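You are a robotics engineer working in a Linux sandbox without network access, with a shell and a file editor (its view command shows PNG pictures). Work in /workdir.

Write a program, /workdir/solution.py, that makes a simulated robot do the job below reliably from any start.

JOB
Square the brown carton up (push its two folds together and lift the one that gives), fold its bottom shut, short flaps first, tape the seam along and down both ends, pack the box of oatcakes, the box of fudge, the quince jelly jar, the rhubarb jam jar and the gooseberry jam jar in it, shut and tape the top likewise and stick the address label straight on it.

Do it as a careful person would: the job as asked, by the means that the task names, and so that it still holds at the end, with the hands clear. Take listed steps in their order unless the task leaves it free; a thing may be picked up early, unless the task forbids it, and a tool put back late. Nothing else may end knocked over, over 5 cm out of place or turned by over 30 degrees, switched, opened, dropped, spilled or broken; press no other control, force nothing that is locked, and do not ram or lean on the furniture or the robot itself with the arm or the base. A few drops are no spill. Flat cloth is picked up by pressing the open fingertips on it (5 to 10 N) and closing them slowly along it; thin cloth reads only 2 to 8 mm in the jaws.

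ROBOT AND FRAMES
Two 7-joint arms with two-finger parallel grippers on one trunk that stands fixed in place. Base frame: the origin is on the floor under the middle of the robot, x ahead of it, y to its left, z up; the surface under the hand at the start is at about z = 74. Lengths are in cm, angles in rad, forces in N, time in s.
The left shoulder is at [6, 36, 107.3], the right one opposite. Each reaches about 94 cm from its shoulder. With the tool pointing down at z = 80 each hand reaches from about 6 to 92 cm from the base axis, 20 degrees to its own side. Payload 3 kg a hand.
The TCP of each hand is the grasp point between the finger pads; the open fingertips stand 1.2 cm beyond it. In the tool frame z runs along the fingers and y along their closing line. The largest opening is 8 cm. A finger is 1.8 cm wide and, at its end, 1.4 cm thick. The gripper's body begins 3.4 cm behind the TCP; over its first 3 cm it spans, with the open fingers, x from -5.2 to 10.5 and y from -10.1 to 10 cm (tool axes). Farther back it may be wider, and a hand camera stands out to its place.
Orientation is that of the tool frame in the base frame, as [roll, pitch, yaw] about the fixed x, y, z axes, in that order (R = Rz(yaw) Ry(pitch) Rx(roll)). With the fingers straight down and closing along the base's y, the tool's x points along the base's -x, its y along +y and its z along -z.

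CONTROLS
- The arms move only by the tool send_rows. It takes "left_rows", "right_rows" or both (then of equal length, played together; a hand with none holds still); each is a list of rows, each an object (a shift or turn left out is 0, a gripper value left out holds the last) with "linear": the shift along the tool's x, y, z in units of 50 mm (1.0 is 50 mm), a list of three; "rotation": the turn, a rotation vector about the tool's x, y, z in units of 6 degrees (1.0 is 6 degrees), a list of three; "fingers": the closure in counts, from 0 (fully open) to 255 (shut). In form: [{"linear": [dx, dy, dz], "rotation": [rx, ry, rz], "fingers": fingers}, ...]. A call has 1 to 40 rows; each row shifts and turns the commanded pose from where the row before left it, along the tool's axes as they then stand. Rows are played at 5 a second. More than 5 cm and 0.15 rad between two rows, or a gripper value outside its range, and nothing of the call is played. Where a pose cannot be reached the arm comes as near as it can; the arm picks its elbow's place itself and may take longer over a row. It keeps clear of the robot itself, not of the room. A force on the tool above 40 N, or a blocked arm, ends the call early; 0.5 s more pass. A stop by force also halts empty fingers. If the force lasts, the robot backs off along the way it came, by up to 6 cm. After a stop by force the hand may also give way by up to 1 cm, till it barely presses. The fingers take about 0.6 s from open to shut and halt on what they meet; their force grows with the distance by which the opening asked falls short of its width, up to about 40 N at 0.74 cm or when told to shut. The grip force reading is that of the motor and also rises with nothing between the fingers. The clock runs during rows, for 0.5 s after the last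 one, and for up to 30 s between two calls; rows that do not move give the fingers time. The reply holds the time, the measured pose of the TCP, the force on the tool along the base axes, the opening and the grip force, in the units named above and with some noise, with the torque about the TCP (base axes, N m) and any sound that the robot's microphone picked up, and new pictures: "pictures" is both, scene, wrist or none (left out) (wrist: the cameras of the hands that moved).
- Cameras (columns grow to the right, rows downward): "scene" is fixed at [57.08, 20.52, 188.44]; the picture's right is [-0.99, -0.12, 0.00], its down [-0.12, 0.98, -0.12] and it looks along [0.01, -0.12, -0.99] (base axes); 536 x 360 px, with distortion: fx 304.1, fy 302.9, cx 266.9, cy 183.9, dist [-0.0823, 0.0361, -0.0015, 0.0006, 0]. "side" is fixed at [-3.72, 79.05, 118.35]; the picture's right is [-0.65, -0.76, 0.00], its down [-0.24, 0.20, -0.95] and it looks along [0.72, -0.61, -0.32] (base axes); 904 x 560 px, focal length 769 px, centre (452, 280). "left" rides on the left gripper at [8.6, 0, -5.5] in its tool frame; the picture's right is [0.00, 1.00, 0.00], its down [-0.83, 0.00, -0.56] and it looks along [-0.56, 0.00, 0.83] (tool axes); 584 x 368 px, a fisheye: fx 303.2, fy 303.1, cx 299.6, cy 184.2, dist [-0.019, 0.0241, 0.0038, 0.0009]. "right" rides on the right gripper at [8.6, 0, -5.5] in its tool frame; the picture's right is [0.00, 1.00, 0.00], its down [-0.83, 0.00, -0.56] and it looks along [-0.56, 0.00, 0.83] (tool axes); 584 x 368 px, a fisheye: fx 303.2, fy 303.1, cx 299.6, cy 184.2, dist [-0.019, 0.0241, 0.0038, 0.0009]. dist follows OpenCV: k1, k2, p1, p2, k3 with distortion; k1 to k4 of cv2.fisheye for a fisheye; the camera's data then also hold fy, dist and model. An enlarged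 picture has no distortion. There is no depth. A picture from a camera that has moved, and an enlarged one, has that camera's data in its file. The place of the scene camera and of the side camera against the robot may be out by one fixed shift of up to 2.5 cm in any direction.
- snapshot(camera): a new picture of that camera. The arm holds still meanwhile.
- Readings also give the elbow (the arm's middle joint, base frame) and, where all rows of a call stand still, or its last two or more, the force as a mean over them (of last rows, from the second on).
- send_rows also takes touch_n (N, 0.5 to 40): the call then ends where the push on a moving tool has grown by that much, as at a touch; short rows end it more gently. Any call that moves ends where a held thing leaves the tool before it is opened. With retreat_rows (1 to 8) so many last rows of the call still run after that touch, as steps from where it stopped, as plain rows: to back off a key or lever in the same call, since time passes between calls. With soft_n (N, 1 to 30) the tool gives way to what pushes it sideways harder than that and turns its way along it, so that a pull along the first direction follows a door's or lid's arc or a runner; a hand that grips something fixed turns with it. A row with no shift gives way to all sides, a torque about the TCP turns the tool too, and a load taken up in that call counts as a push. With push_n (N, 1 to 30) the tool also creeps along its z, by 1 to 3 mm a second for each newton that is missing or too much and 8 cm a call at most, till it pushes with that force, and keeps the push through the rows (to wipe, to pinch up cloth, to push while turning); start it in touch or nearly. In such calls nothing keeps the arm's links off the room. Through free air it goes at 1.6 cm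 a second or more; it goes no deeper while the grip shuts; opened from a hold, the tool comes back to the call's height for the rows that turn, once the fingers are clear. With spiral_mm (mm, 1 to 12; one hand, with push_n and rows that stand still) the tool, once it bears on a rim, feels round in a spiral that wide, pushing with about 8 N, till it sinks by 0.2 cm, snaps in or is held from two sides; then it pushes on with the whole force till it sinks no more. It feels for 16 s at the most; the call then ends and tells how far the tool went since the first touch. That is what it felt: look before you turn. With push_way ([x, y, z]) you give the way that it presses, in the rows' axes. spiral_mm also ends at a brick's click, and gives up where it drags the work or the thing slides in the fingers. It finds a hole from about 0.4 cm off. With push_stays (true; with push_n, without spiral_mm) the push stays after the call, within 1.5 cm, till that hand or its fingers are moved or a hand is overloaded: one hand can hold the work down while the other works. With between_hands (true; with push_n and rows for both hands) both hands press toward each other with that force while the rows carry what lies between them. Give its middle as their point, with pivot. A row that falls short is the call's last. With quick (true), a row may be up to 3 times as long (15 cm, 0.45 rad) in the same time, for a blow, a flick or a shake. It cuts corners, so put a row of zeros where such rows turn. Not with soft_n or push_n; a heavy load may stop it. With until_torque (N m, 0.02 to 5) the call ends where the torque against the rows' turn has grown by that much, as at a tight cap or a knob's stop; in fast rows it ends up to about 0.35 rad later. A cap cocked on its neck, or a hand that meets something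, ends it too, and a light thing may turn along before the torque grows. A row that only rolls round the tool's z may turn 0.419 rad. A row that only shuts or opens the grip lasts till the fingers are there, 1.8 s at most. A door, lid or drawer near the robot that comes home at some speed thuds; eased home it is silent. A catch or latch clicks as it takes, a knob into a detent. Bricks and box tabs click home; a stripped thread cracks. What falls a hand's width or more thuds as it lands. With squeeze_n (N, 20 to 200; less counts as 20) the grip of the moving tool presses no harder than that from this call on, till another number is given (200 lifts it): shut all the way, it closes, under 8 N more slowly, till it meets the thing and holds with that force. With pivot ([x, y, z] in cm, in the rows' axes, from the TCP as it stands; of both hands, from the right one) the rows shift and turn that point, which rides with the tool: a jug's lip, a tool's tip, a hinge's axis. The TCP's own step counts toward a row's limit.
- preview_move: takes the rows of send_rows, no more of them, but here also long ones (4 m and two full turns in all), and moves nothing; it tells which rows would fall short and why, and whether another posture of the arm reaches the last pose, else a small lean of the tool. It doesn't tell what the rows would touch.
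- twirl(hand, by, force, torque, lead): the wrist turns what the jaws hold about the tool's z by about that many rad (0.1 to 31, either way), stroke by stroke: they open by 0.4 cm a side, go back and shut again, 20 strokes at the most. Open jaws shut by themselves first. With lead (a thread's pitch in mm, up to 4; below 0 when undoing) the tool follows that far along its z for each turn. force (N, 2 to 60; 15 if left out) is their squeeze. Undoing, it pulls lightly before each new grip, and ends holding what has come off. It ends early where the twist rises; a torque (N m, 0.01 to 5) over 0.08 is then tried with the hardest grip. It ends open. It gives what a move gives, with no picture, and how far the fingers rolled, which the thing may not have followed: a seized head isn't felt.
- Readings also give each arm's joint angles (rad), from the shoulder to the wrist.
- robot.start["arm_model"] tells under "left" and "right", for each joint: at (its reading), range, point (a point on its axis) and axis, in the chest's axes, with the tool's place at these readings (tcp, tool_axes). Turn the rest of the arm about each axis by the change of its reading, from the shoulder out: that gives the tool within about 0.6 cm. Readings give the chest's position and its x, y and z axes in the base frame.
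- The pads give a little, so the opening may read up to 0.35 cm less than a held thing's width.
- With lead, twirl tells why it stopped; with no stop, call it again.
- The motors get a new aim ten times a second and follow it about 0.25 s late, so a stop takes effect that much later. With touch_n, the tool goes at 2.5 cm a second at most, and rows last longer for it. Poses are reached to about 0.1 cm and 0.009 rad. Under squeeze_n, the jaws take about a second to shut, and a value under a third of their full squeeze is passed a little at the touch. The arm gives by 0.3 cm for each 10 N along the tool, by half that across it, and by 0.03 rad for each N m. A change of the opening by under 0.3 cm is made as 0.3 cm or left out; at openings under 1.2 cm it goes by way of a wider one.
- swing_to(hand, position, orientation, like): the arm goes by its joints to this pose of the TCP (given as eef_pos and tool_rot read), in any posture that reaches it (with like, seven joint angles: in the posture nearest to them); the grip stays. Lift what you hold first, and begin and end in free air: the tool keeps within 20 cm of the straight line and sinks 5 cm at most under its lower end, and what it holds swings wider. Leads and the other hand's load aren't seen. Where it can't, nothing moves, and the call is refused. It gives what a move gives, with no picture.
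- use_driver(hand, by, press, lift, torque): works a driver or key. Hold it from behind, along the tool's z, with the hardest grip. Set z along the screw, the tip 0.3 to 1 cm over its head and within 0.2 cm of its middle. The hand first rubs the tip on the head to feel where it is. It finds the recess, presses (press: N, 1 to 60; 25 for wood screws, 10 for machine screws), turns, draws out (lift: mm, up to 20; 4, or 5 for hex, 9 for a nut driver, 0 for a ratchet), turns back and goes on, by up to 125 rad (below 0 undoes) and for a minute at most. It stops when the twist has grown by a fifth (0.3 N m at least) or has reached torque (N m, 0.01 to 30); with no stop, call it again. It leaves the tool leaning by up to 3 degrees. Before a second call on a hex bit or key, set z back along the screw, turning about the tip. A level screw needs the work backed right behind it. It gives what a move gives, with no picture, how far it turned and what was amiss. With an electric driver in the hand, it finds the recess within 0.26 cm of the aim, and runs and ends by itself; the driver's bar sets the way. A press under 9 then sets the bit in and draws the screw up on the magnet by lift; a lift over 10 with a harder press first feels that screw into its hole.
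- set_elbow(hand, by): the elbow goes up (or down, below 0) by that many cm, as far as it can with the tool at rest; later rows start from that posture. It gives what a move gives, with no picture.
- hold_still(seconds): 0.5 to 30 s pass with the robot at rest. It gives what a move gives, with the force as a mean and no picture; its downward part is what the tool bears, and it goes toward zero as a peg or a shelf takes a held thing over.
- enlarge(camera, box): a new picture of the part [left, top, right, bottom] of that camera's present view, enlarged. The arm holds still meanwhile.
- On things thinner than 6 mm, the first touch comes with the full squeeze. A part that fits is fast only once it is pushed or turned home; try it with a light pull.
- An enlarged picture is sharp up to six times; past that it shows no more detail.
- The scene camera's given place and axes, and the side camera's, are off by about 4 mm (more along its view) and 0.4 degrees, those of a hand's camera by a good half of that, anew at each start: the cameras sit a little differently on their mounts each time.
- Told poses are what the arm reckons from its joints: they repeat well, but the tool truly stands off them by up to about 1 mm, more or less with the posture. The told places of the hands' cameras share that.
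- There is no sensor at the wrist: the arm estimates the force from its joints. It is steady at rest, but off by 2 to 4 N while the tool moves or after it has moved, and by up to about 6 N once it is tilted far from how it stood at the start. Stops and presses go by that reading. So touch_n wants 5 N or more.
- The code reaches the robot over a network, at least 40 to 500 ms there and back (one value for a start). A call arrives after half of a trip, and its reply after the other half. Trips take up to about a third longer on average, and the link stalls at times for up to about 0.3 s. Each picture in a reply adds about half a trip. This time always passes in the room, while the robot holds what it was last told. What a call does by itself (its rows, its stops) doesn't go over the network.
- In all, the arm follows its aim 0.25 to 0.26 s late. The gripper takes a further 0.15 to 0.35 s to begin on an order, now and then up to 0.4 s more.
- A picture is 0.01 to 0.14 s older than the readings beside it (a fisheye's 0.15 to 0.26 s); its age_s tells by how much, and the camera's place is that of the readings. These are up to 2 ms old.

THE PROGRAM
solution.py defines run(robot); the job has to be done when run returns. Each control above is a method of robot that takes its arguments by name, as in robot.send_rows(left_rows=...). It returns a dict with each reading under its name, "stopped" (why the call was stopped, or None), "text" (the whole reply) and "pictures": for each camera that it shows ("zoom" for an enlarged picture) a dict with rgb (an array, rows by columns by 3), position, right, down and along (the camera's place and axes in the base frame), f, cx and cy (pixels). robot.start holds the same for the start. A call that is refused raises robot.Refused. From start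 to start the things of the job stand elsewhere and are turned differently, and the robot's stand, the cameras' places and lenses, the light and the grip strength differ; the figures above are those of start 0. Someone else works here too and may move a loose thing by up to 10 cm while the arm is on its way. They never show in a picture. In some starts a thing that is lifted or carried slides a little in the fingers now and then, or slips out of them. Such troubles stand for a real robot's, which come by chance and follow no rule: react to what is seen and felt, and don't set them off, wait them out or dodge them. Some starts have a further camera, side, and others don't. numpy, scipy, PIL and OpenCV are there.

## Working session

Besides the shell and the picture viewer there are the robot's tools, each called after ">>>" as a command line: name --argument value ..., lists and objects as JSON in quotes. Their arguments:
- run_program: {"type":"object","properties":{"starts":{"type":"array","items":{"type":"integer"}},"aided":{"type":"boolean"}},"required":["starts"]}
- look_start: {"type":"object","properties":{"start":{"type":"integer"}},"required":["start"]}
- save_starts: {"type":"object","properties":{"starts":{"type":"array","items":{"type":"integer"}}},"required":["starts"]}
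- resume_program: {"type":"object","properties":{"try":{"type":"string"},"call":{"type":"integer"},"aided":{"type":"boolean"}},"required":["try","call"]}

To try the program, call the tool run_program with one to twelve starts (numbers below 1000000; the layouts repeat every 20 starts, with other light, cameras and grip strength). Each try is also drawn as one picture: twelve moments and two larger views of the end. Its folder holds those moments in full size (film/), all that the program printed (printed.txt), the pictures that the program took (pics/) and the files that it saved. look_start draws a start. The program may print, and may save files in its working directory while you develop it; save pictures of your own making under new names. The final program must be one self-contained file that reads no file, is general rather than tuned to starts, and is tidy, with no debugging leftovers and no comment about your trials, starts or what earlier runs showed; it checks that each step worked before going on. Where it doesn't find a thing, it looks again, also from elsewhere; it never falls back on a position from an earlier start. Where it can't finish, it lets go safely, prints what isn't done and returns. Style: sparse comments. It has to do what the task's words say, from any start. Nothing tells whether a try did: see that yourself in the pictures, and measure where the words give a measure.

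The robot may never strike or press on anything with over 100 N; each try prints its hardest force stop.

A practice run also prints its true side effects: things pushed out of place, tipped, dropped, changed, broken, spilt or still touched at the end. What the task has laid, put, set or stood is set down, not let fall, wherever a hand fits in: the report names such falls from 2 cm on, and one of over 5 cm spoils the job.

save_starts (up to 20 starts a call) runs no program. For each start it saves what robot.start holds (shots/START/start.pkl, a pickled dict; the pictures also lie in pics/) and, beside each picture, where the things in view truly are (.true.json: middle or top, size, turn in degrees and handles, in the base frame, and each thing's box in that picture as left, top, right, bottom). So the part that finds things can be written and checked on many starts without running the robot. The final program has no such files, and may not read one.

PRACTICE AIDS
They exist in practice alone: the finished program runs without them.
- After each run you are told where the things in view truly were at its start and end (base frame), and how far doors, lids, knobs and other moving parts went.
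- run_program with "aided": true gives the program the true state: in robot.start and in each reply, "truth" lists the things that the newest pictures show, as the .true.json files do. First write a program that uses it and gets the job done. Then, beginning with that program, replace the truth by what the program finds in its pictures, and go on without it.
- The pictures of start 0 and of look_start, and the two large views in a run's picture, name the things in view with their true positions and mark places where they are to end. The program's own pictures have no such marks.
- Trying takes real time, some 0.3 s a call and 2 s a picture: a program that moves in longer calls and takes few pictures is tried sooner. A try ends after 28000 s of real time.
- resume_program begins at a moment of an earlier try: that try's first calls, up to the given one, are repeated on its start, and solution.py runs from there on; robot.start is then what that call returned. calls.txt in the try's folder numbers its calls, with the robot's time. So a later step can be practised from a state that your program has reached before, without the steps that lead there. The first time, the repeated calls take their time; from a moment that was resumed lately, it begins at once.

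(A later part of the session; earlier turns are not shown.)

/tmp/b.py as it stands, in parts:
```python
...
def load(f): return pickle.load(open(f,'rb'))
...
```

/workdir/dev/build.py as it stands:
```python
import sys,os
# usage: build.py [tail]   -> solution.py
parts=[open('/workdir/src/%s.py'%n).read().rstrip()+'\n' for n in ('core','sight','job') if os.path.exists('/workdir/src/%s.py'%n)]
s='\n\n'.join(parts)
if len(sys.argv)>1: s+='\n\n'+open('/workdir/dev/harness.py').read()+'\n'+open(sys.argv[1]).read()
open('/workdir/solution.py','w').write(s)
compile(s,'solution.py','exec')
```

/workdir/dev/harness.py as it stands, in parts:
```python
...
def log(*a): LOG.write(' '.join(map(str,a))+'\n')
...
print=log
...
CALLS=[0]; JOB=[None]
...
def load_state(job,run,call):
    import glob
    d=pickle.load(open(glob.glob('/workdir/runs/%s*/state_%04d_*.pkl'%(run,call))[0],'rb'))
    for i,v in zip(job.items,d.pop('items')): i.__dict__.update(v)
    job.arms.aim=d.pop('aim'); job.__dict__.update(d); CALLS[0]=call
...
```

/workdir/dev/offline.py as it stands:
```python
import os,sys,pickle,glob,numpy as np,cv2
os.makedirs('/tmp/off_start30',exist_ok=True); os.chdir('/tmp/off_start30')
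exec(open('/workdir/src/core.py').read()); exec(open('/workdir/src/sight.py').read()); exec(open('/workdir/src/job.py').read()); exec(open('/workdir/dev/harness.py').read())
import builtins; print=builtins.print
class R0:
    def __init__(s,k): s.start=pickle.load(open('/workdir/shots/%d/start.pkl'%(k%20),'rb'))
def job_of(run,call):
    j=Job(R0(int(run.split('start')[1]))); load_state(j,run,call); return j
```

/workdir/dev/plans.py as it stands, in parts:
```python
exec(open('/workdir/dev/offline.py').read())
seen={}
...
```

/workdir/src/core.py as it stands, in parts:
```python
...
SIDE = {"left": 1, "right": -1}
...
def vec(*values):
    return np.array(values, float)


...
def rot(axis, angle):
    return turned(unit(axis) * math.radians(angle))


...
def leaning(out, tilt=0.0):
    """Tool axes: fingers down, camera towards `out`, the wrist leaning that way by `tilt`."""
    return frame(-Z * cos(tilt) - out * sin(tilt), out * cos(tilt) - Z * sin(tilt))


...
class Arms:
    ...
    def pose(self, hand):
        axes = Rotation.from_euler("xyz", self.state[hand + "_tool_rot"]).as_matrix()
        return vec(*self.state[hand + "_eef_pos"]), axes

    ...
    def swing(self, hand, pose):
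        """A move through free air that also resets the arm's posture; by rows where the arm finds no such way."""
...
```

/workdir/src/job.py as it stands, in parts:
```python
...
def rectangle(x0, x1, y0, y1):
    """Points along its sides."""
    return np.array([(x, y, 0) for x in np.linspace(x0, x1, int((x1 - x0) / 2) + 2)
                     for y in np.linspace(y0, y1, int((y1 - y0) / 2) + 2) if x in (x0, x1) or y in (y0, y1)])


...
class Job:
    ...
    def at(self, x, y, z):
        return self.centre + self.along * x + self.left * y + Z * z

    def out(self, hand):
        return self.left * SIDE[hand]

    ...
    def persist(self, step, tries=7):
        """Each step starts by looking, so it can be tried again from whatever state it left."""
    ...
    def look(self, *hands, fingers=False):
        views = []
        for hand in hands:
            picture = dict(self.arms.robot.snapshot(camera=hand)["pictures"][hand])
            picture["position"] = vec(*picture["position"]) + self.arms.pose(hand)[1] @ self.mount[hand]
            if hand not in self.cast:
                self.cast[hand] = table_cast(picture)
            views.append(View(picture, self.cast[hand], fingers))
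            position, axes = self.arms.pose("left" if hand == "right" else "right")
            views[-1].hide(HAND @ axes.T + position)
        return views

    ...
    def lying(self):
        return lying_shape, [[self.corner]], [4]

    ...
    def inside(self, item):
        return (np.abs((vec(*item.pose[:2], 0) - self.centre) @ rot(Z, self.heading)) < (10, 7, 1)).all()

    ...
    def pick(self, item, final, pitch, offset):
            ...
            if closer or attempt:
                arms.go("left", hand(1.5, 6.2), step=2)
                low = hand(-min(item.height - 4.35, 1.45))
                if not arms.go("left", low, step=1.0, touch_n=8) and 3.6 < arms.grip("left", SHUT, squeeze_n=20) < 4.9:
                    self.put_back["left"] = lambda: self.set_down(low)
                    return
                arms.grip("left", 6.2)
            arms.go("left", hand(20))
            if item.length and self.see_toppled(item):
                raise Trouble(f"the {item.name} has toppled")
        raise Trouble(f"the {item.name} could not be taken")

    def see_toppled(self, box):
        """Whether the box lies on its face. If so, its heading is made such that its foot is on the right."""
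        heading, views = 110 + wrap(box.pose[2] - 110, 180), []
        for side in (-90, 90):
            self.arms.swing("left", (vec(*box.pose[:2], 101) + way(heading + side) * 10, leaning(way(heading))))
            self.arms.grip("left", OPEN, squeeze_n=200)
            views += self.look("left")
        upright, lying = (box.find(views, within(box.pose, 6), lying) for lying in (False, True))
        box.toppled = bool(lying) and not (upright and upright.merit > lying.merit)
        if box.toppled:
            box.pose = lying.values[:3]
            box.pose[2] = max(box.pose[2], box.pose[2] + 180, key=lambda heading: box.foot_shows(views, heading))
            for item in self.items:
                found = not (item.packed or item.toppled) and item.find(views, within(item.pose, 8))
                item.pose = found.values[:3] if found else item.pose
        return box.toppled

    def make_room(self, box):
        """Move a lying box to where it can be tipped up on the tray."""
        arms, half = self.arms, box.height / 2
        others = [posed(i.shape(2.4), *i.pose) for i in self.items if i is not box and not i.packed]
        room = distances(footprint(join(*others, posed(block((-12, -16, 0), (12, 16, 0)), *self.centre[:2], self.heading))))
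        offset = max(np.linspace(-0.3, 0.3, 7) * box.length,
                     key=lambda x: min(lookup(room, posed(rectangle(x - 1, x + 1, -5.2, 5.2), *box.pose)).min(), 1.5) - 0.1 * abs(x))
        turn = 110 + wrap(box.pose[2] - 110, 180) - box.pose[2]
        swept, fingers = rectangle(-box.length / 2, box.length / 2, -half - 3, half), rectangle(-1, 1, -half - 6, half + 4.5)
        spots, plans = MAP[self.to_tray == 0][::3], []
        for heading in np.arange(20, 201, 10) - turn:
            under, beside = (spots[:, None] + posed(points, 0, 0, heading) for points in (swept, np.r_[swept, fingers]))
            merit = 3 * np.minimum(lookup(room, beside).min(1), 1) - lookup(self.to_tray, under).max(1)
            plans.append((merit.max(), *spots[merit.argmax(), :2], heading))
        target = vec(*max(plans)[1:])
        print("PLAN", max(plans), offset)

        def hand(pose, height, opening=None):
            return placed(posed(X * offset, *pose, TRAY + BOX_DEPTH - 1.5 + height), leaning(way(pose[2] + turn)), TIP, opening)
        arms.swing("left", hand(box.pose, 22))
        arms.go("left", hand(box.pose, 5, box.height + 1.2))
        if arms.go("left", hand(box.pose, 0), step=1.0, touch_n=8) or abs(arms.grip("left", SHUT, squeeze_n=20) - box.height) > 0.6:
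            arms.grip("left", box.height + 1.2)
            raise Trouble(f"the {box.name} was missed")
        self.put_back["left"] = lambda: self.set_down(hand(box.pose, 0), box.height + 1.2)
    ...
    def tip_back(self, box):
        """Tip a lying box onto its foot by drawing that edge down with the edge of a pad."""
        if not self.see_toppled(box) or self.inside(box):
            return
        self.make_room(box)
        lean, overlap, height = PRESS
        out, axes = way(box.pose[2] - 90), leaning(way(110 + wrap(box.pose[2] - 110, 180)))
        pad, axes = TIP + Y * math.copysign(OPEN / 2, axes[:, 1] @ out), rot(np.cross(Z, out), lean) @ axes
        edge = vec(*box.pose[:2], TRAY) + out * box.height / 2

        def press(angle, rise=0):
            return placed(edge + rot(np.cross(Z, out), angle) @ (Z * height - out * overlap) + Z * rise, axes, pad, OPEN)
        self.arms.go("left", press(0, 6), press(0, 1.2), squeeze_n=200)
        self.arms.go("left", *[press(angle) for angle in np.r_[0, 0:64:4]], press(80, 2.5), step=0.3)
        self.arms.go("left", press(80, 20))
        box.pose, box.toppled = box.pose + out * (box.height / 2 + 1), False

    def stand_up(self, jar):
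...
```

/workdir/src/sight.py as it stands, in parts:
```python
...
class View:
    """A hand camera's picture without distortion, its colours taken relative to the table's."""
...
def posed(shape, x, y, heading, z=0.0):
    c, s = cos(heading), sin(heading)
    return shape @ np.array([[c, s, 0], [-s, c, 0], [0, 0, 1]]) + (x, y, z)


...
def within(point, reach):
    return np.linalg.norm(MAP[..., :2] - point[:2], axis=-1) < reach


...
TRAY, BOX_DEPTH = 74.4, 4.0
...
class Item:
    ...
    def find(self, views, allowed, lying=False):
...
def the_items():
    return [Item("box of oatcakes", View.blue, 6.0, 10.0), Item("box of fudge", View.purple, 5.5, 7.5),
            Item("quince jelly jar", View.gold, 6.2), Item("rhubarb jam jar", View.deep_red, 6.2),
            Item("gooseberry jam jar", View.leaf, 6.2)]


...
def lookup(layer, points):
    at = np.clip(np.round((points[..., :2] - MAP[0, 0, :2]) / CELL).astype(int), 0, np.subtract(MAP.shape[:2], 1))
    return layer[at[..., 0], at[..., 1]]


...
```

>>> run_program --starts '[18,1,2]' --aided true

```text
start 18: the program ran to its end; ended at 660 s after 383 calls; force stops 0; side effects: none; picture: runs/095_start18/film.png
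truly, at the start (base frame, cm): brown carton middle [64.6, -1.6, 74.2], turned -81.0 degrees; box of oatcakes middle [70.1, 37.8, 77.4], turned -35.0 degrees; brown carton inside top [60.4, -2.3, 81.3], turned -81.0 degrees; box of fudge middle [70.9, 26.6, 77.1], turned -35.0 degrees; quince jelly jar middle [57.0, 23.2, 77.5], turned -35.0 degrees; rhubarb jam jar middle [64.9, 18.9, 77.5], turned -35.0 degrees; gooseberry jam jar middle [62.1, 30.6, 77.5], turned -35.0 degrees; address label middle [63.0, -56.2, 81.5], turned -74.0 degrees; brown carton back bottom flap middle [58.6, -16.8, 75.1], turned to 0.0 degrees (shut 90.0, open 0.0); brown carton front bottom flap middle [56.3, -3.0, 74.2], turned to 0.0 degrees (shut 90.0, open 0.0); brown carton left bottom flap middle [56.2, 0.0, 74.8], turned to 0.0 degrees (shut 90.0, open 0.0); brown carton right bottom flap middle [59.5, -19.7, 74.4], turned to -0.0 degrees (shut 90.0, open 0.0); brown carton back wall middle [66.9, -15.4, 75.1], turned to 178.0 degrees (shut 90.0, open 0.0); brown carton left wall middle [64.1, 1.3, 74.8], turned to 2.0 degrees (shut 90.0, open 0.0); brown carton right wall middle [67.4, -18.4, 74.4], turned to 2.0 degrees (shut 90.0, open 0.0); preserves tray middle [66.1, 28.5, 74.5], turned -35.0 degrees
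truly, at the end (base frame, cm): brown carton middle [64.6, -1.7, 74.5], turned -81.0 degrees; box of oatcakes middle [70.4, 35.5, 77.4], turned 1.0 degrees; brown carton inside top [60.4, -2.6, 81.7], turned -81.0 degrees; box of fudge middle [66.6, -13.6, 77.9], turned 0.0 degrees; quince jelly jar middle [57.1, 23.2, 77.5], turned -35.0 degrees; rhubarb jam jar middle [65.1, 18.9, 77.5], turned -35.0 degrees; gooseberry jam jar middle [62.2, 30.6, 77.5], turned -35.0 degrees; address label middle [63.0, -56.2, 81.5], turned -74.0 degrees; preserves tray middle [66.2, 28.5, 74.5], turned -35.0 degrees; brown carton back bottom flap middle [58.6, -16.9, 74.9], turned to 0.0 degrees (shut 90.0, open 0.0); brown carton right bottom flap middle [59.5, -19.7, 74.2], turned to 0.0 degrees (shut 90.0, open 0.0); brown carton left top flap middle [72.0, 2.6, 75.2], turned to 0.0 degrees (shut 90.0, open 0.0)
truly, parts that move: brown carton back bottom flap turns from 90 (shut) to 0 (open) degrees: 0 at the start, 0 to 0 on the way, 0 at the end; brown carton front bottom flap turns from 90 (shut) to 0 (open) degrees: 0 at the start, 0 to 0 on the way, 0 at the end; brown carton left bottom flap turns from 90 (shut) to 0 (open) degrees: 0 at the start, 0 to 0 on the way, 0 at the end; brown carton right bottom flap turns from 90 (shut) to 0 (open) degrees: -0 at the start, -0 to -0 on the way, 0 at the end; brown carton back wall turns from 90 (shut) to 0 (open) degrees: 178 at the start, 178 to 178 on the way, 178 at the end; brown carton left wall turns from 90 (shut) to 0 (open) degrees: 2 at the start, 2 to 2 on the way, 2 at the end; brown carton right wall turns from 90 (shut) to 0 (open) degrees: 2 at the start, 2 to 2 on the way, 2 at the end; brown carton left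 top flap turns from 90 (shut) to 0 (open) degrees: 0 at the start, 0 to 0 on the way, 0 at the end

start 1: the program ran to its end; ended at 369 s after 185 calls; force stops 0; side effects: none; picture: runs/095_start1/film.png
truly, at the start (base frame, cm): brown carton middle [45.9, 12.6, 74.2], turned -91.0 degrees; box of oatcakes middle [54.0, 37.0, 77.4], turned -143.0 degrees; brown carton inside top [41.7, 12.7, 81.3], turned -91.0 degrees; box of fudge middle [43.1, 39.8, 77.1], turned -143.0 degrees; quince jelly jar middle [44.2, 54.1, 77.5], turned -143.0 degrees; rhubarb jam jar middle [37.6, 47.9, 77.5], turned -143.0 degrees; gooseberry jam jar middle [49.6, 46.9, 77.5], turned -143.0 degrees; address label middle [49.3, -38.8, 81.5], turned -99.0 degrees; carton leaflet middle [75.7, 7.0, 87.3], turned -91.0 degrees; brown carton back top flap middle [53.9, -1.6, 75.1], turned to 0.0 degrees (shut 90.0, open 0.0); preserves tray middle [46.3, 43.8, 74.5], turned -143.0 degrees; brown carton front top flap middle [54.2, 12.4, 74.2], turned to 0.0 degrees (shut 90.0, open 0.0); brown carton back wall middle [45.5, -1.4, 75.1], turned to 178.0 degrees (shut 90.0, open 0.0); brown carton left top flap middle [53.9, 15.4, 74.8], turned to 0.0 degrees (shut 90.0, open 0.0); brown carton left bottom flap middle [38.0, 15.8, 74.8], turned to 0.0 degrees (shut 90.0, open 0.0); brown carton left wall middle [45.9, 15.6, 74.8], turned to 2.0 degrees (shut 90.0, open 0.0)
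truly, at the end (base frame, cm): brown carton middle [45.9, 12.6, 74.2], turned -91.0 degrees; box of oatcakes middle [45.5, 1.1, 78.2], turned -90.0 degrees; brown carton inside top [41.7, 12.8, 81.3], turned -91.0 degrees; box of fudge middle [52.8, 36.8, 77.1], turned 130.0 degrees; quince jelly jar middle [44.2, 54.1, 77.5], turned -143.0 degrees; rhubarb jam jar middle [37.7, 47.9, 77.5], turned -143.0 degrees; gooseberry jam jar middle [49.7, 46.9, 77.5], turned -143.0 degrees; address label middle [49.3, -38.8, 81.5], turned -99.0 degrees; preserves tray middle [46.4, 43.8, 74.5], turned -143.0 degrees; red tape gun middle [47.5, -24.3, 76.9], turned 0.0 degrees; label feeder middle [51.9, -39.2, 77.7], turned -99.0 degrees; brown carton left top flap middle [53.9, 15.4, 74.8], turned to 0.0 degrees (shut 90.0, open 0.0); brown carton left wall middle [46.0, 15.7, 74.8], turned to 2.0 degrees (shut 90.0, open 0.0); brown carton front top flap middle [54.3, 12.4, 74.2], turned to 0.0 degrees (shut 90.0, open 0.0); brown carton left bottom flap middle [38.0, 15.9, 74.8], turned to 0.0 degrees (shut 90.0, open 0.0); brown carton front bottom flap middle [37.5, 12.9, 74.2], turned to 0.0 degrees (shut 90.0, open 0.0)
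truly, parts that move: brown carton back top flap turns from 90 (shut) to 0 (open) degrees: 0 at the start, 0 to 0 on the way, 0 at the end; brown carton front top flap turns from 90 (shut) to 0 (open) degrees: 0 at the start, 0 to 0 on the way, 0 at the end; brown carton back wall turns from 90 (shut) to 0 (open) degrees: 178 at the start, 178 to 178 on the way, 178 at the end; brown carton left top flap turns from 90 (shut) to 0 (open) degrees: 0 at the start, 0 to 0 on the way, 0 at the end; brown carton left bottom flap turns from 90 (shut) to 0 (open) degrees: 0 at the start, 0 to 0 on the way, 0 at the end; brown carton left wall turns from 90 (shut) to 0 (open) degrees: 2 at the start, 2 to 2 on the way, 2 at the end; brown carton front bottom flap turns from 90 (shut) to 0 (open) degrees: 0 at the start, 0 to 0 on the way, 0 at the end; brown carton back bottom flap turns from 90 (shut) to 0 (open) degrees: 0 at the start, 0 to 0 on the way, 0 at the end

start 2: the program ran to its end; ended at 744 s after 405 calls; force stops 0; side effects: none; picture: runs/095_start2/film.png
truly, at the start (base frame, cm): brown carton middle [50.9, 13.8, 74.2], turned -86.0 degrees; box of oatcakes middle [46.9, 48.2, 77.4], turned 68.0 degrees; brown carton inside top [46.7, 13.5, 81.3], turned -86.0 degrees; box of fudge middle [57.7, 51.3, 77.1], turned 68.0 degrees; quince jelly jar middle [64.0, 38.5, 77.5], turned 68.0 degrees; rhubarb jam jar middle [66.5, 47.2, 77.5], turned 68.0 degrees; gooseberry jam jar middle [55.7, 41.9, 77.5], turned 68.0 degrees; address label middle [53.1, -40.1, 81.5], turned -107.0 degrees; brown carton back wall middle [51.7, -0.2, 75.1], turned to 178.0 degrees (shut 90.0, open 0.0); brown carton back bottom flap middle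 [43.4, -0.7, 75.1], turned to 0.0 degrees (shut 90.0, open 0.0); brown carton right wall middle [51.9, -3.2, 74.4], turned to 2.0 degrees (shut 90.0, open 0.0); brown carton right bottom flap middle [43.9, -3.7, 74.4], turned to -0.0 degrees (shut 90.0, open 0.0); brown carton back top flap middle [60.1, 0.3, 75.1], turned to 0.0 degrees (shut 90.0, open 0.0); brown carton front bottom flap middle [42.5, 13.3, 74.2], turned to 0.0 degrees (shut 90.0, open 0.0); brown carton right top flap middle [59.9, -2.7, 74.4], turned to -0.0 degrees (shut 90.0, open 0.0); brown carton left wall middle [50.7, 16.8, 74.8], turned to 2.0 degrees (shut 90.0, open 0.0)
truly, at the end (base frame, cm): brown carton middle [50.9, 13.8, 74.5], turned -86.0 degrees; box of oatcakes middle [48.6, 45.8, 77.4], turned -30.0 degrees; brown carton inside top [46.7, 13.3, 81.7], turned -86.0 degrees; box of fudge middle [51.8, 1.6, 77.9], turned 0.0 degrees; quince jelly jar middle [64.1, 38.6, 77.5], turned 68.0 degrees; rhubarb jam jar middle [66.6, 47.3, 77.5], turned 68.0 degrees; gooseberry jam jar middle [55.8, 42.0, 77.5], turned 68.0 degrees; address label middle [53.1, -40.1, 81.5], turned -107.0 degrees; preserves tray middle [57.0, 46.3, 74.5], turned 68.0 degrees; label feeder middle [55.6, -40.9, 77.7], turned -107.0 degrees; red tape gun middle [55.6, -24.9, 76.9], turned 1.0 degrees; brown carton left wall middle [50.7, 16.8, 75.3], turned to 2.0 degrees (shut 90.0, open 0.0); brown carton left bottom flap middle [42.7, 16.3, 75.3], turned to 0.0 degrees (shut 90.0, open 0.0); brown carton left top flap middle [58.7, 17.2, 75.3], turned to 0.0 degrees (shut 90.0, open 0.0)
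truly, parts that move: brown carton back wall turns from 90 (shut) to 0 (open) degrees: 178 at the start, 178 to 178 on the way, 178 at the end; brown carton back bottom flap turns from 90 (shut) to 0 (open) degrees: 0 at the start, 0 to 0 on the way, 0 at the end; brown carton right wall turns from 90 (shut) to 0 (open) degrees: 2 at the start, 2 to 2 on the way, 2 at the end; brown carton right bottom flap turns from 90 (shut) to 0 (open) degrees: -0 at the start, -0 to -0 on the way, 0 at the end; brown carton back top flap turns from 90 (shut) to 0 (open) degrees: 0 at the start, 0 to 0 on the way, 0 at the end; brown carton front bottom flap turns from 90 (shut) to 0 (open) degrees: 0 at the start, 0 to 0 on the way, 0 at the end; brown carton right top flap turns from 90 (shut) to 0 (open) degrees: -0 at the start, -0 to -0 on the way, 0 at the end; brown carton left wall turns from 90 (shut) to 0 (open) degrees: 2 at the start, 2 to 2 on the way, 2 at the end
```

```bash
cd /workdir && cp backup/solution_088.py solution.py; for s in 18 1 2; do echo "--- $s"; grep -E "^STATE|^PLAN|^Trying|GAVEUP|FAILED|passed its|REFUSED" runs/095_start$s/log.txt | grep -v "has toppled.$" | sed 's/np.float64//g' | cut -c1-130; done
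```

```text
--- 18
STATE pushed ([69.2, 36.2, 76.4], -35.0, 90) [15, 1.0, 3.6]
PLAN (np.float32(2.2928932), (70.5), (31.5), (180.0)) 0.0
STATE tipped ([70.5, 35.6, 77.4], 1.0, 0) [15, 1.0, 3.6]
STATE pushed ([68.3, 34.8, 76.4], -35.0, 90) [8, 1.0, 3.5]
PLAN (np.float32(2.2928932), (70.5), (31.5), (180.0)) -2.0
STATE tipped ([70.2, 32.4, 76.4], 1.0, 90) [8, 1.0, 3.5]
GAVEUP the box of oatcakes has toppled
PLAN (np.float32(2.2928932), (70.5), (31.5), (180.0)) 0.0
STATE tipped ([70.6, 31.8, 76.4], -1.0, 90) [15, 1.0, 3.6]
PLAN (np.float32(2.2928932), (70.5), (31.5), (180.0)) 0.0
STATE tipped ([70.4, 35.2, 77.4], 0.0, 0) [15, 1.0, 3.6]
STATE pushed ([68.8, 36.0, 76.4], -34.0, 90) [8, 1.3, 3.5]
PLAN (np.float32(2.2928932), (70.5), (31.5), (180.0)) -1.0
STATE tipped ([70.4, 35.4, 77.4], 0.0, 0) [8, 1.3, 3.5]
STATE pushed ([69.3, 36.3, 76.4], -35.0, 90) [12, 0.8, 3.5]
PLAN (np.float32(2.2928932), (70.5), (31.5), (180.0)) 0.0
STATE tipped ([70.5, 35.3, 77.4], 0.0, 0) [12, 0.8, 3.5]
--- 1
STATE pushed ([52.1, 39.4, 76.4], -86.0, 90) [15, 1.0, 3.6]
PLAN (np.float32(3.0), (50.5), (36.5), (130.0)) -1.5
STATE tipped ([53.1, 38.9, 77.1], -141.0, 0) [15, 1.0, 3.6]
STATE pushed ([51.7, 39.9, 76.4], -100.0, 90) [8, 1.0, 3.5]
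PLAN (np.float32(3.0), (50.5), (39.5), (39.99999999999999)) -2.25
STATE tipped ([52.8, 37.0, 77.1], 130.0, 0) [8, 1.0, 3.5]
FAILED Astray('a hand did not get where it was sent') [('go', 211), ('move', 207)]
--- 2
STATE pushed ([49.7, 47.1, 76.4], -112.0, 90) [15, 1.0, 3.6]
STATE tipped ([49.7, 47.1, 76.4], -112.0, 90) [15, 1.0, 3.6]
GAVEUP the box of oatcakes has toppled
PLAN (np.float32(2.2928932), (50.5), (49.0), (330.0)) -2.0
STATE tipped ([48.4, 45.6, 77.4], -30.0, 0) [15, 1.0, 3.6]
STATE pushed ([49.1, 47.4, 76.4], -111.0, 90) [8, 1.0, 3.5]
PLAN (np.float32(2.2928932), (50.5), (49.0), (330.0)) -1.0
STATE tipped ([50.1, 48.3, 76.4], -30.0, 90) [8, 1.0, 3.5]
GAVEUP the box of oatcakes has toppled
PLAN (np.float32(2.2928932), (50.5), (49.0), (330.0)) 0.0
STATE tipped ([48.5, 45.8, 77.4], -30.0, 0) [15, 1.0, 3.6]
STATE pushed ([50.1, 46.8, 76.4], -113.0, 90) [8, 1.3, 3.5]
PLAN (np.float32(2.2928932), (50.5), (49.0), (330.0)) -3.0
STATE tipped ([50.3, 48.7, 76.4], -30.0, 90) [8, 1.3, 3.5]
GAVEUP the box of oatcakes has toppled
PLAN (np.float32(2.2928932), (50.5), (49.0), (330.0)) 0.0
STATE tipped ([48.5, 45.9, 77.4], -28.0, 0) [15, 1.0, 3.6]
STATE pushed ([49.3, 47.3, 76.4], -111.0, 90) [12, 0.8, 3.5]
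PLAN (np.float32(2.2928932), (50.5), (49.0), (330.0)) -1.0
STATE tipped ([48.5, 45.7, 77.4], -30.0, 0) [12, 0.8, 3.5]
```

```bash
cd /workdir; grep -E "^TOPPLED" runs/095_start2/log.txt | head -4; grep -E "^TOPPLED False" runs/095_start*/log.txt; grep -B3 "^FAILED" runs/095_start1/log.txt | cut -c1-140; grep -E "^RETRY" runs/095_start2/log.txt | head -2 | cut -c1-260; grep -E "tip_back" runs/095_start18/log.txt | grep -v RETRY | cut -c1-80 | head -9
```

```text
TOPPLED True [ 49.46  47.12 247.14] true [49.7, 47.1, 76.4] -112.0 90
TOPPLED False [ 49.46  47.12 247.14] true [49.7, 47.1, 76.4] -112.0 90
TOPPLED True [ 49.36  47.13 247.51] true [49.7, 47.1, 76.4] -112.0 90
TOPPLED True [ 49.47  47.08 247.77] true [49.7, 47.1, 76.4] -112.0 90
runs/095_start2/log.txt:TOPPLED False [ 49.46  47.12 247.14] true [49.7, 47.1, 76.4] -112.0 90
#177 pick:1626 t=346 L[52.7 36.8 80. ] F[-1 -2  1] w3.85
#178 trial:2075 t=347 L[52.6 36.8 89. ] F[ 0 -1 -3] w3.85
#179 trial:2077 t=352 L[53.6 36.8 88.9] F[ 0 -2 -1] w3.85 j7:0.01 q3=-1.6 left hand out of reach, approached as far as the arm can: row 18 (
FAILED Astray('a hand did not get where it was sent') [('go', 211), ('move', 207)]
RETRY Trouble('the box of oatcakes has toppled') [('step', 2071), ('pick', 1632)] [218 0.090 0.15] [237 0.054 0.00] [117 0.000 0.02] [133 0.000 0.05] [127 0.000 0.09]
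RETRY Trouble('the box of oatcakes has toppled') [('trial', 2083), ('step', 2071), ('pick', 1632)] [222 0.072 0.14] [262 0.050 0.01] [116 0.000 0.01] [125 0.000 0.06] [133 0.000 0.08]
#83 tip_back:1697 t=140 L[70.6 30.  81.4] F[-1  0  0] w7.98
#84 tip_back:1698 t=146 L[70.6 34.4 80.8] F[-2  0  0] w7.98
#85 tip_back:1699 t=147 L[70.5 34.4 98.2] F[-2  0 -1] w7.98
#152 tip_back:1697 t=262 L[70.5 29.7 80.9] F[-2  0  0] w7.98
#153 tip_back:1698 t=267 L[70.4 34.  80.2] F[-1  0 -1] w7.98
#154 tip_back:1699 t=269 L[70.4 34.  97.7] F[ 0 -1 -1] w7.98
#190 tip_back:1697 t=324 L[70.4 29.9 81.4] F[-1  0  0] w7.98
#191 tip_back:1698 t=330 L[70.4 34.3 80.7] F[-2 -1  0] w7.98
#192 tip_back:1699 t=331 L[70.4 34.2 98.2] F[-1  2  0] w7.98
```

```bash
cd /workdir && cat > /tmp/ev.py <<'E'
exec(open('/workdir/dev/offline.py').read())
items={i.name:i for i in the_items()}
for run in sorted(glob.glob('/workdir/runs/09[0235]*')):
    fs=sorted(glob.glob(run+'/shot_*see_toppled*')); out=[]
    for a,b in list(zip(fs[::2],fs[1::2]))[:9]:
        vs=[]
        for f in (a,b):
            d=pickle.load(open(f,'rb')); p=dict(d['pic']); p['rgb']=cv2.imdecode(p['rgb'],1); p['position']=vec(*p['position'])+d['pose']['left'][1]@d['mount']['left']; vs.append(View(p,d['cast']['left']))
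        mid=(vs[0].eye+vs[1].eye)/2
        n=min(('box of oatcakes','box of fudge'),key=lambda n:np.linalg.norm(vec(*d['all'][n]['centre'])[:2]-d['pose']['left'][0][:2])+(0 if d['all'][n]['tilt']>20 else 8)); t=d['all'][n]
        u,l=(items[n].find(vs,within(vec(*t['centre']),6),k) for k in (False,True))
        out.append('%s t%d u/l=%.2f'%(n[7:10],t['tilt'],(u.merit if u else 0)/(l.merit if l else 1)))
    if out: print(run[-11:],out)
E
python3 /tmp/ev.py
```

```text
/090_start1 ['fud t90 u/l=0.71', 'fud t90 u/l=0.71', 'fud t90 u/l=0.47', 'fud t90 u/l=0.64', 'fud t90 u/l=0.66', 'fud t90 u/l=0.67', 'fud t90 u/l=0.65']
090_start18 ['oat t90 u/l=0.78', 'oat t90 u/l=0.91', 'oat t90 u/l=0.86', 'oat t90 u/l=0.85']
/092_start2 ['oat t0 u/l=1.41']
093_start18 ['oat t90 u/l=0.83', 'oat t90 u/l=0.87', 'oat t90 u/l=0.70', 'oat t90 u/l=0.82', 'oat t87 u/l=0.47', 'oat t87 u/l=0.50', 'oat t90 u/l=0.72', 'oat t90 u/l=0.75', 'oat t90 u/l=0.79']
/095_start1 ['fud t90 u/l=0.68', 'fud t90 u/l=0.67', 'fud t90 u/l=0.68', 'fud t90 u/l=0.69']
095_start18 ['oat t90 u/l=0.85', 'oat t90 u/l=0.87', 'oat t90 u/l=0.80', 'oat t90 u/l=0.85', 'oat t90 u/l=0.72', 'oat t90 u/l=0.73', 'oat t90 u/l=0.70', 'oat t90 u/l=0.75', 'oat t90 u/l=0.87']
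/095_start2 ['oat t90 u/l=0.92', 'oat t90 u/l=1.00', 'oat t90 u/l=0.85', 'oat t90 u/l=0.91', 'oat t90 u/l=0.89', 'oat t90 u/l=0.90', 'oat t90 u/l=0.95', 'oat t90 u/l=0.98', 'oat t90 u/l=0.99']
```

```bash
cd /workdir && python3 - <<'E'
s=open('src/job.py').read()
def rep(a,b):
    global s
    assert s.count(a)==1,a
    s=s.replace(a,b)
rep("upright.merit > lying.merit","upright.merit > 1.15 * lying.merit")
rep("if item.length and self.see_toppled(item):","if item.length and not self.inside(item) and self.see_toppled(item):")
rep("""        print("PLAN", max(plans), offset)\n""","")
rep("""        swept, fingers = rectangle(-box.length / 2, box.length / 2, -half - 3, half), rectangle(-1, 1, -half - 6, half + 4.5)
""","""        swept = rectangle(-box.length / 2, box.length / 2, -half - 3, half)
        shapes = swept, np.r_[swept, rectangle(-1, 1, -half - 6, half + 4.5)], rectangle(-3, 3, -half - 10, half)
""")
rep("""            under, beside = (spots[:, None] + posed(points, 0, 0, heading) for points in (swept, np.r_[swept, fingers]))
            merit = 3 * np.minimum(lookup(room, beside).min(1), 1) - lookup(self.to_tray, under).max(1)
""","""            under, *beside = (spots[:, None] + posed(points, 0, 0, heading) for points in shapes)
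            fingers, body = (np.minimum(lookup(room, points).min(1), 1) for points in beside)
            merit = 3 * fingers + body - lookup(self.to_tray, under).max(1)
""")
rep("""        self.make_room(box)
        lean, overlap, height = PRESS
""","""        box.toppled = False
        self.make_room(box)
""")
rep("rot(np.cross(Z, out), lean) @ axes","rot(np.cross(Z, out), 15) @ axes")
rep("(Z * height - out * overlap)","(Z * (BOX_DEPTH - 0.5) - out * 0.9)")
rep("        box.pose, box.toppled = box.pose + out * (box.height / 2 + 1), False\n","        box.pose = box.pose + out * (box.height / 2 + 1)\n")
open('src/job.py','w').write(s)
E
wc -l runs/089_start158/calls.txt; head -3 runs/089_start158/calls.txt; grep -n -iE "hold_still|stop|left the" runs/089_start158/calls.txt | tail -8 | cut -c1-140; awk '{print $1,$2,$4}' runs/089_start158/calls.txt | sed -n '225,300p' | tr '\n' ';'; ls runs/078_start58/state*
```

```text
452 runs/089_start158/calls.txt
1 1.3 s send_rows
2 3.1 s swing_to
3 4.5 s swing_to
258:258 462.7 s hold_still
259:259 465.3 s hold_still
225 411.1 send_rows;226 412.5 send_rows;227 414.3 send_rows;228 415.4 send_rows;229 416.6 send_rows;230 418.9 swing_to;231 422.1 swing_to;232 422.1 snapshot;233 422.2 snapshot;234 424.0 swing_to;235 424.9 swing_to;236 424.9 snapshot;237 425.0 snapshot;238 429.1 send_rows;239 433.6 send_rows;240 436.0 send_rows;241 437.3 send_rows;242 438.6 swing_to;243 439.7 swing_to;244 439.7 snapshot;245 439.8 snapshot;246 442.1 send_rows;247 444.3 swing_to;248 445.9 send_rows;249 445.9 snapshot;250 450.2 send_rows;251 450.3 snapshot;252 451.7 send_rows;253 453.5 send_rows;254 455.5 send_rows;255 457.4 send_rows;256 457.5 snapshot;257 460.2 send_rows;258 462.7 hold_still;259 465.3 hold_still;260 466.3 send_rows;261 467.0 send_rows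;262 469.0 swing_to;263 471.1 swing_to;264 471.1 snapshot;265 471.2 snapshot;266 474.1 send_rows;267 477.1 swing_to;268 478.8 send_rows;269 478.9 snapshot;270 482.5 send_rows;271 482.6 snapshot;272 484.6 send_rows;273 487.6 swing_to;274 488.5 send_rows;275 488.6 snapshot;276 492.1 send_rows;277 492.1 snapshot;278 493.9 send_rows;279 495.4 send_rows;280 496.4 send_rows;281 498.1 send_rows;282 501.1 swing_to;283 502.4 send_rows;284 502.5 snapshot;285 506.9 send_rows;286 506.9 snapshot;287 508.2 send_rows;288 509.8 send_rows;289 510.7 send_rows;290 512.5 send_rows;291 513.4 send_rows;292 515.5 swing_to;293 517.6 swing_to;294 517.6 snapshot;295 517.7 snapshot;296 520.8 send_rows;297 525.1 swing_to;298 526.4 send_rows;299 526.5 snapshot;300 530.6 send_rows;runs/078_start58/state_0000_0.pkl
runs/078_start58/state_0008_1.pkl
runs/078_start58/state_0016_2.pkl
runs/078_start58/state_0050_3.pkl
runs/078_start58/state_0069_4.pkl
runs/078_start58/state_0162_5.pkl
runs/078_start58/state_0192_6.pkl
runs/078_start58/state_0305_7.pkl
runs/078_start58/state_0400_8.pkl
runs/078_start58/state_0439_end.pkl
```

```bash
cd /workdir && cat > /tmp/t.py <<'E'
def trial(robot):
    job=JOB[0]=Job(robot); load_state(job,'095_start18',16); keep=(job.to_tray,job.tray); load_state(job,'078_start58',192); job.to_tray,job.tray=keep
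    job.cast={}; job.mount={h:np.zeros(3) for h in SIDE}; arms=job.arms; arms.aim={h:arms.pose(h) for h in SIDE}; CALLS[0]=261
    job.items[0].pose=vec(*job.at(-4.7,-2,0)[:2],job.heading)*0+job.items[0].pose
    arms.swing('left',(vec(45,24,118),leaning(-X,-15))); job.look('left')
    arms.swing('right',(vec(45,-24,118),leaning(-X,-15))); job.look('right')
    job.persist(job.pack,tries=6); log('=== END')
E
python3 dev/build.py /tmp/t.py && echo built
```

```text
built
```

>>> resume_program --try "089_start158" --call 261 --aided true

```text
start 158: the program ran to its end; ended at 743 s after 205 calls; force stops 1, the hardest at 40 N; side effects: none; picture: runs/096_start158/film.png
truly, at the start (base frame, cm): brown carton middle [64.6, -1.6, 74.2], turned -81.0 degrees; box of oatcakes middle [70.1, 37.8, 77.4], turned -35.0 degrees; brown carton inside top [60.4, -2.3, 81.3], turned -81.0 degrees; box of fudge middle [70.9, 26.6, 77.1], turned -35.0 degrees; quince jelly jar middle [57.0, 23.2, 77.5], turned -35.0 degrees; rhubarb jam jar middle [64.9, 18.9, 77.5], turned -35.0 degrees; gooseberry jam jar middle [62.1, 30.6, 77.5], turned -35.0 degrees; address label middle [63.0, -56.2, 81.5], turned -74.0 degrees; brown carton back wall middle [66.9, -15.4, 75.1], turned to 178.0 degrees (shut 90.0, open 0.0); preserves tray middle [66.1, 28.5, 74.5], turned -35.0 degrees; brown carton right wall middle [67.4, -18.4, 74.4], turned to 2.0 degrees (shut 90.0, open 0.0); brown carton back bottom flap middle [58.6, -16.8, 75.1], turned to 0.0 degrees (shut 90.0, open 0.0); brown carton right bottom flap middle [59.5, -19.7, 74.4], turned to -0.0 degrees (shut 90.0, open 0.0); brown carton back top flap middle [75.1, -14.1, 75.1], turned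 to 0.0 degrees (shut 90.0, open 0.0); brown carton right top flap middle [75.2, -17.1, 74.4], turned to -0.0 degrees (shut 90.0, open 0.0); red tape gun middle [67.5, -39.3, 76.9], turned 0.0 degrees
truly, at the end (base frame, cm): brown carton middle [60.5, 0.2, 79.0], turned -1.0 degrees; box of oatcakes middle [64.2, 23.0, 79.7], turned -47.0 degrees; brown carton inside top [60.3, -7.0, 74.8], turned -1.0 degrees; box of fudge middle [66.1, -11.6, 77.5], turned -83.0 degrees; quince jelly jar middle [56.9, 23.0, 77.5], turned -39.0 degrees; rhubarb jam jar middle [66.0, 17.9, 77.5], turned -40.0 degrees; gooseberry jam jar middle [61.2, 31.6, 77.5], turned -36.0 degrees; address label middle [63.0, -56.2, 81.5], turned -74.0 degrees; brown carton front top flap middle [60.5, 3.5, 85.1], turned to -68.4 degrees (shut 90.0, open 0.0); brown carton back top flap middle [60.7, -17.5, 85.1], turned to -69.0 degrees (shut 90.0, open 0.0); brown carton left top flap middle [50.4, -6.8, 87.0], turned to 0.3 degrees (shut 90.0, open 0.0); preserves tray middle [66.1, 28.5, 74.5], turned -35.0 degrees; brown carton right top flap middle [70.8, -7.1, 87.0], turned to 0.0 degrees (shut 90.0, open 0.0); red tape gun middle [67.3, -39.4, 76.9], turned 1.0 degrees; brown carton left wall middle [50.4, -6.8, 79.0], turned to 87.6 degrees (shut 90.0, open 0.0); brown carton back wall middle [60.8, -14.2, 79.0], turned to 92.4 degrees (shut 90.0, open 0.0)
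truly, parts that move: brown carton back wall turns from 90 (shut) to 0 (open) degrees: 178 at the start, 45.4 to 178 on the way, 92.4 at the end; brown carton right wall turns from 90 (shut) to 0 (open) degrees: 2 at the start, 2 to 134.6 on the way, 87.6 at the end; brown carton back bottom flap turns from 90 (shut) to 0 (open) degrees: 0 at the start, -1.9 to 90.3 on the way, 90.2 at the end; brown carton right bottom flap turns from 90 (shut) to 0 (open) degrees: -0 at the start, -0 to 103.6 on the way, 89.8 at the end; brown carton back top flap turns from 90 (shut) to 0 (open) degrees: 0 at the start, -135.7 to 4.6 on the way, -69 at the end; brown carton right top flap turns from 90 (shut) to 0 (open) degrees: -0 at the start, -0 to -0 on the way, 0 at the end; brown carton left wall turns from 90 (shut) to 0 (open) degrees: 2 at the start, 2 to 87.7 on the way, 87.6 at the end; brown carton left bottom flap turns from 90 (shut) to 0 (open) degrees: 0 at the start, 0 to 100.4 on the way, 89.8 at the end
```

```bash
cd /workdir && cp backup/solution_088.py solution.py; grep -E "^PUT|^Trying|FAILED|stopped|REFUSED|make_room|tip_back|set_down" runs/096*/log.txt | grep -v ^RETRY | sed 's/ | .*stopped/ stopped/' | cut -c1-150; python3 - <<'E'
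import cv2,numpy as np,glob,pickle
f=sorted(glob.glob('/workdir/runs/096*/shot_*see_toppled*'))
for x in f[::2]:
    d=pickle.load(open(x,'rb')); print(x[-32:],{k[:10]:(v['centre'],v['tilt']) for k,v in d['all'].items() if 'box of oat' in k or 'rhub' in k})
im=[cv2.imdecode(pickle.load(open(x,'rb'))['pic']['rgb'],1)[...,::-1] for x in (f[0],f[2],f[-1])]
cv2.imwrite('/tmp/m.png',np.hstack(im))
E
```

```text
#289 pick:1626 t=508 L[62.4 25.1 81.8] F[0 1 1] w6.19 stopped in row 3 (left hand): the force on the tool changed by as much as was asked; the command
#303 pick:1624 t=526 L[62.6 25.6 83.6] F[0 1 3] w6.19 stopped in row 2 (left hand): the force on the tool passed its limit at 40 N (the readings are f
Trying again: stopped in row 2 (left hand): the force on the tool passed its limit at 40 N (the readings are from after the stop).
#329 pick:1626 t=566 L[62.7 25.5 81.8] F[-1  2  2] w6.19 stopped in row 3 (left hand): the force on the tool changed by as much as was asked; the comm
#344 pick:1626 t=585 stopped in row 1 (left hand): the force on the tool changed by as much as was asked; the commanded pose now lies on the row's lin
Trying again: the box of oatcakes could not be taken.
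Trying again: the box of oatcakes has toppled.
PUT box of fudge {'fudg': (5.4, -4.7, 77.5, 7, 0)}
Trying again: the box of oatcakes has toppled.
Trying again: the box of oatcakes has toppled.
FAILED Trouble('the box of oatcakes has toppled') [('persist', 818), ('pack', 1790), ('put_logged', 1992), ('put_in', 1748), ('pick', 1632)]
ot_006_0279_see_toppled_left.pkl {'box of oat': ([62.7, 24.2, 79.4], 90), 'rhubarb ja': ([65.0, 18.9, 77.5], 0)}
ot_010_0294_see_toppled_left.pkl {'box of oat': ([62.9, 24.3, 79.4], 90), 'rhubarb ja': ([65.0, 18.9, 77.5], 0)}
ot_018_0319_see_toppled_left.pkl {'box of oat': ([62.9, 24.3, 79.4], 90), 'rhubarb ja': ([65.0, 18.9, 77.5], 0)}
ot_022_0334_see_toppled_left.pkl {'box of oat': ([63.4, 23.8, 79.7], 90), 'rhubarb ja': ([65.0, 18.9, 77.5], 0)}
ot_026_0349_see_toppled_left.pkl {'box of oat': ([64.2, 23.0, 79.7], 90), 'rhubarb ja': ([66.0, 17.9, 77.5], 0)}
ot_032_0367_see_toppled_left.pkl {'box of oat': ([64.2, 23.0, 79.7], 90), 'rhubarb ja': ([66.0, 17.9, 77.5], 0)}
ot_040_0402_see_toppled_left.pkl {'box of oat': ([64.2, 23.0, 79.7], 90), 'rhubarb ja': ([66.0, 17.9, 77.5], 0)}
ot_044_0414_see_toppled_left.pkl {'box of oat': ([64.2, 23.0, 79.7], 90), 'rhubarb ja': ([66.0, 17.9, 77.5], 0)}
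ot_048_0426_see_toppled_left.pkl {'box of oat': ([64.2, 23.0, 79.7], 90), 'rhubarb ja': ([66.0, 17.9, 77.5], 0)}
ot_052_0438_see_toppled_left.pkl {'box of oat': ([64.2, 23.0, 79.7], 90), 'rhubarb ja': ([66.0, 17.9, 77.5], 0)}
ot_056_0450_see_toppled_left.pkl {'box of oat': ([64.2, 23.0, 79.7], 90), 'rhubarb ja': ([66.0, 17.9, 77.5], 0)}
ot_060_0462_see_toppled_left.pkl {'box of oat': ([64.2, 23.0, 79.7], 90), 'rhubarb ja': ([66.0, 17.9, 77.5], 0)}
```

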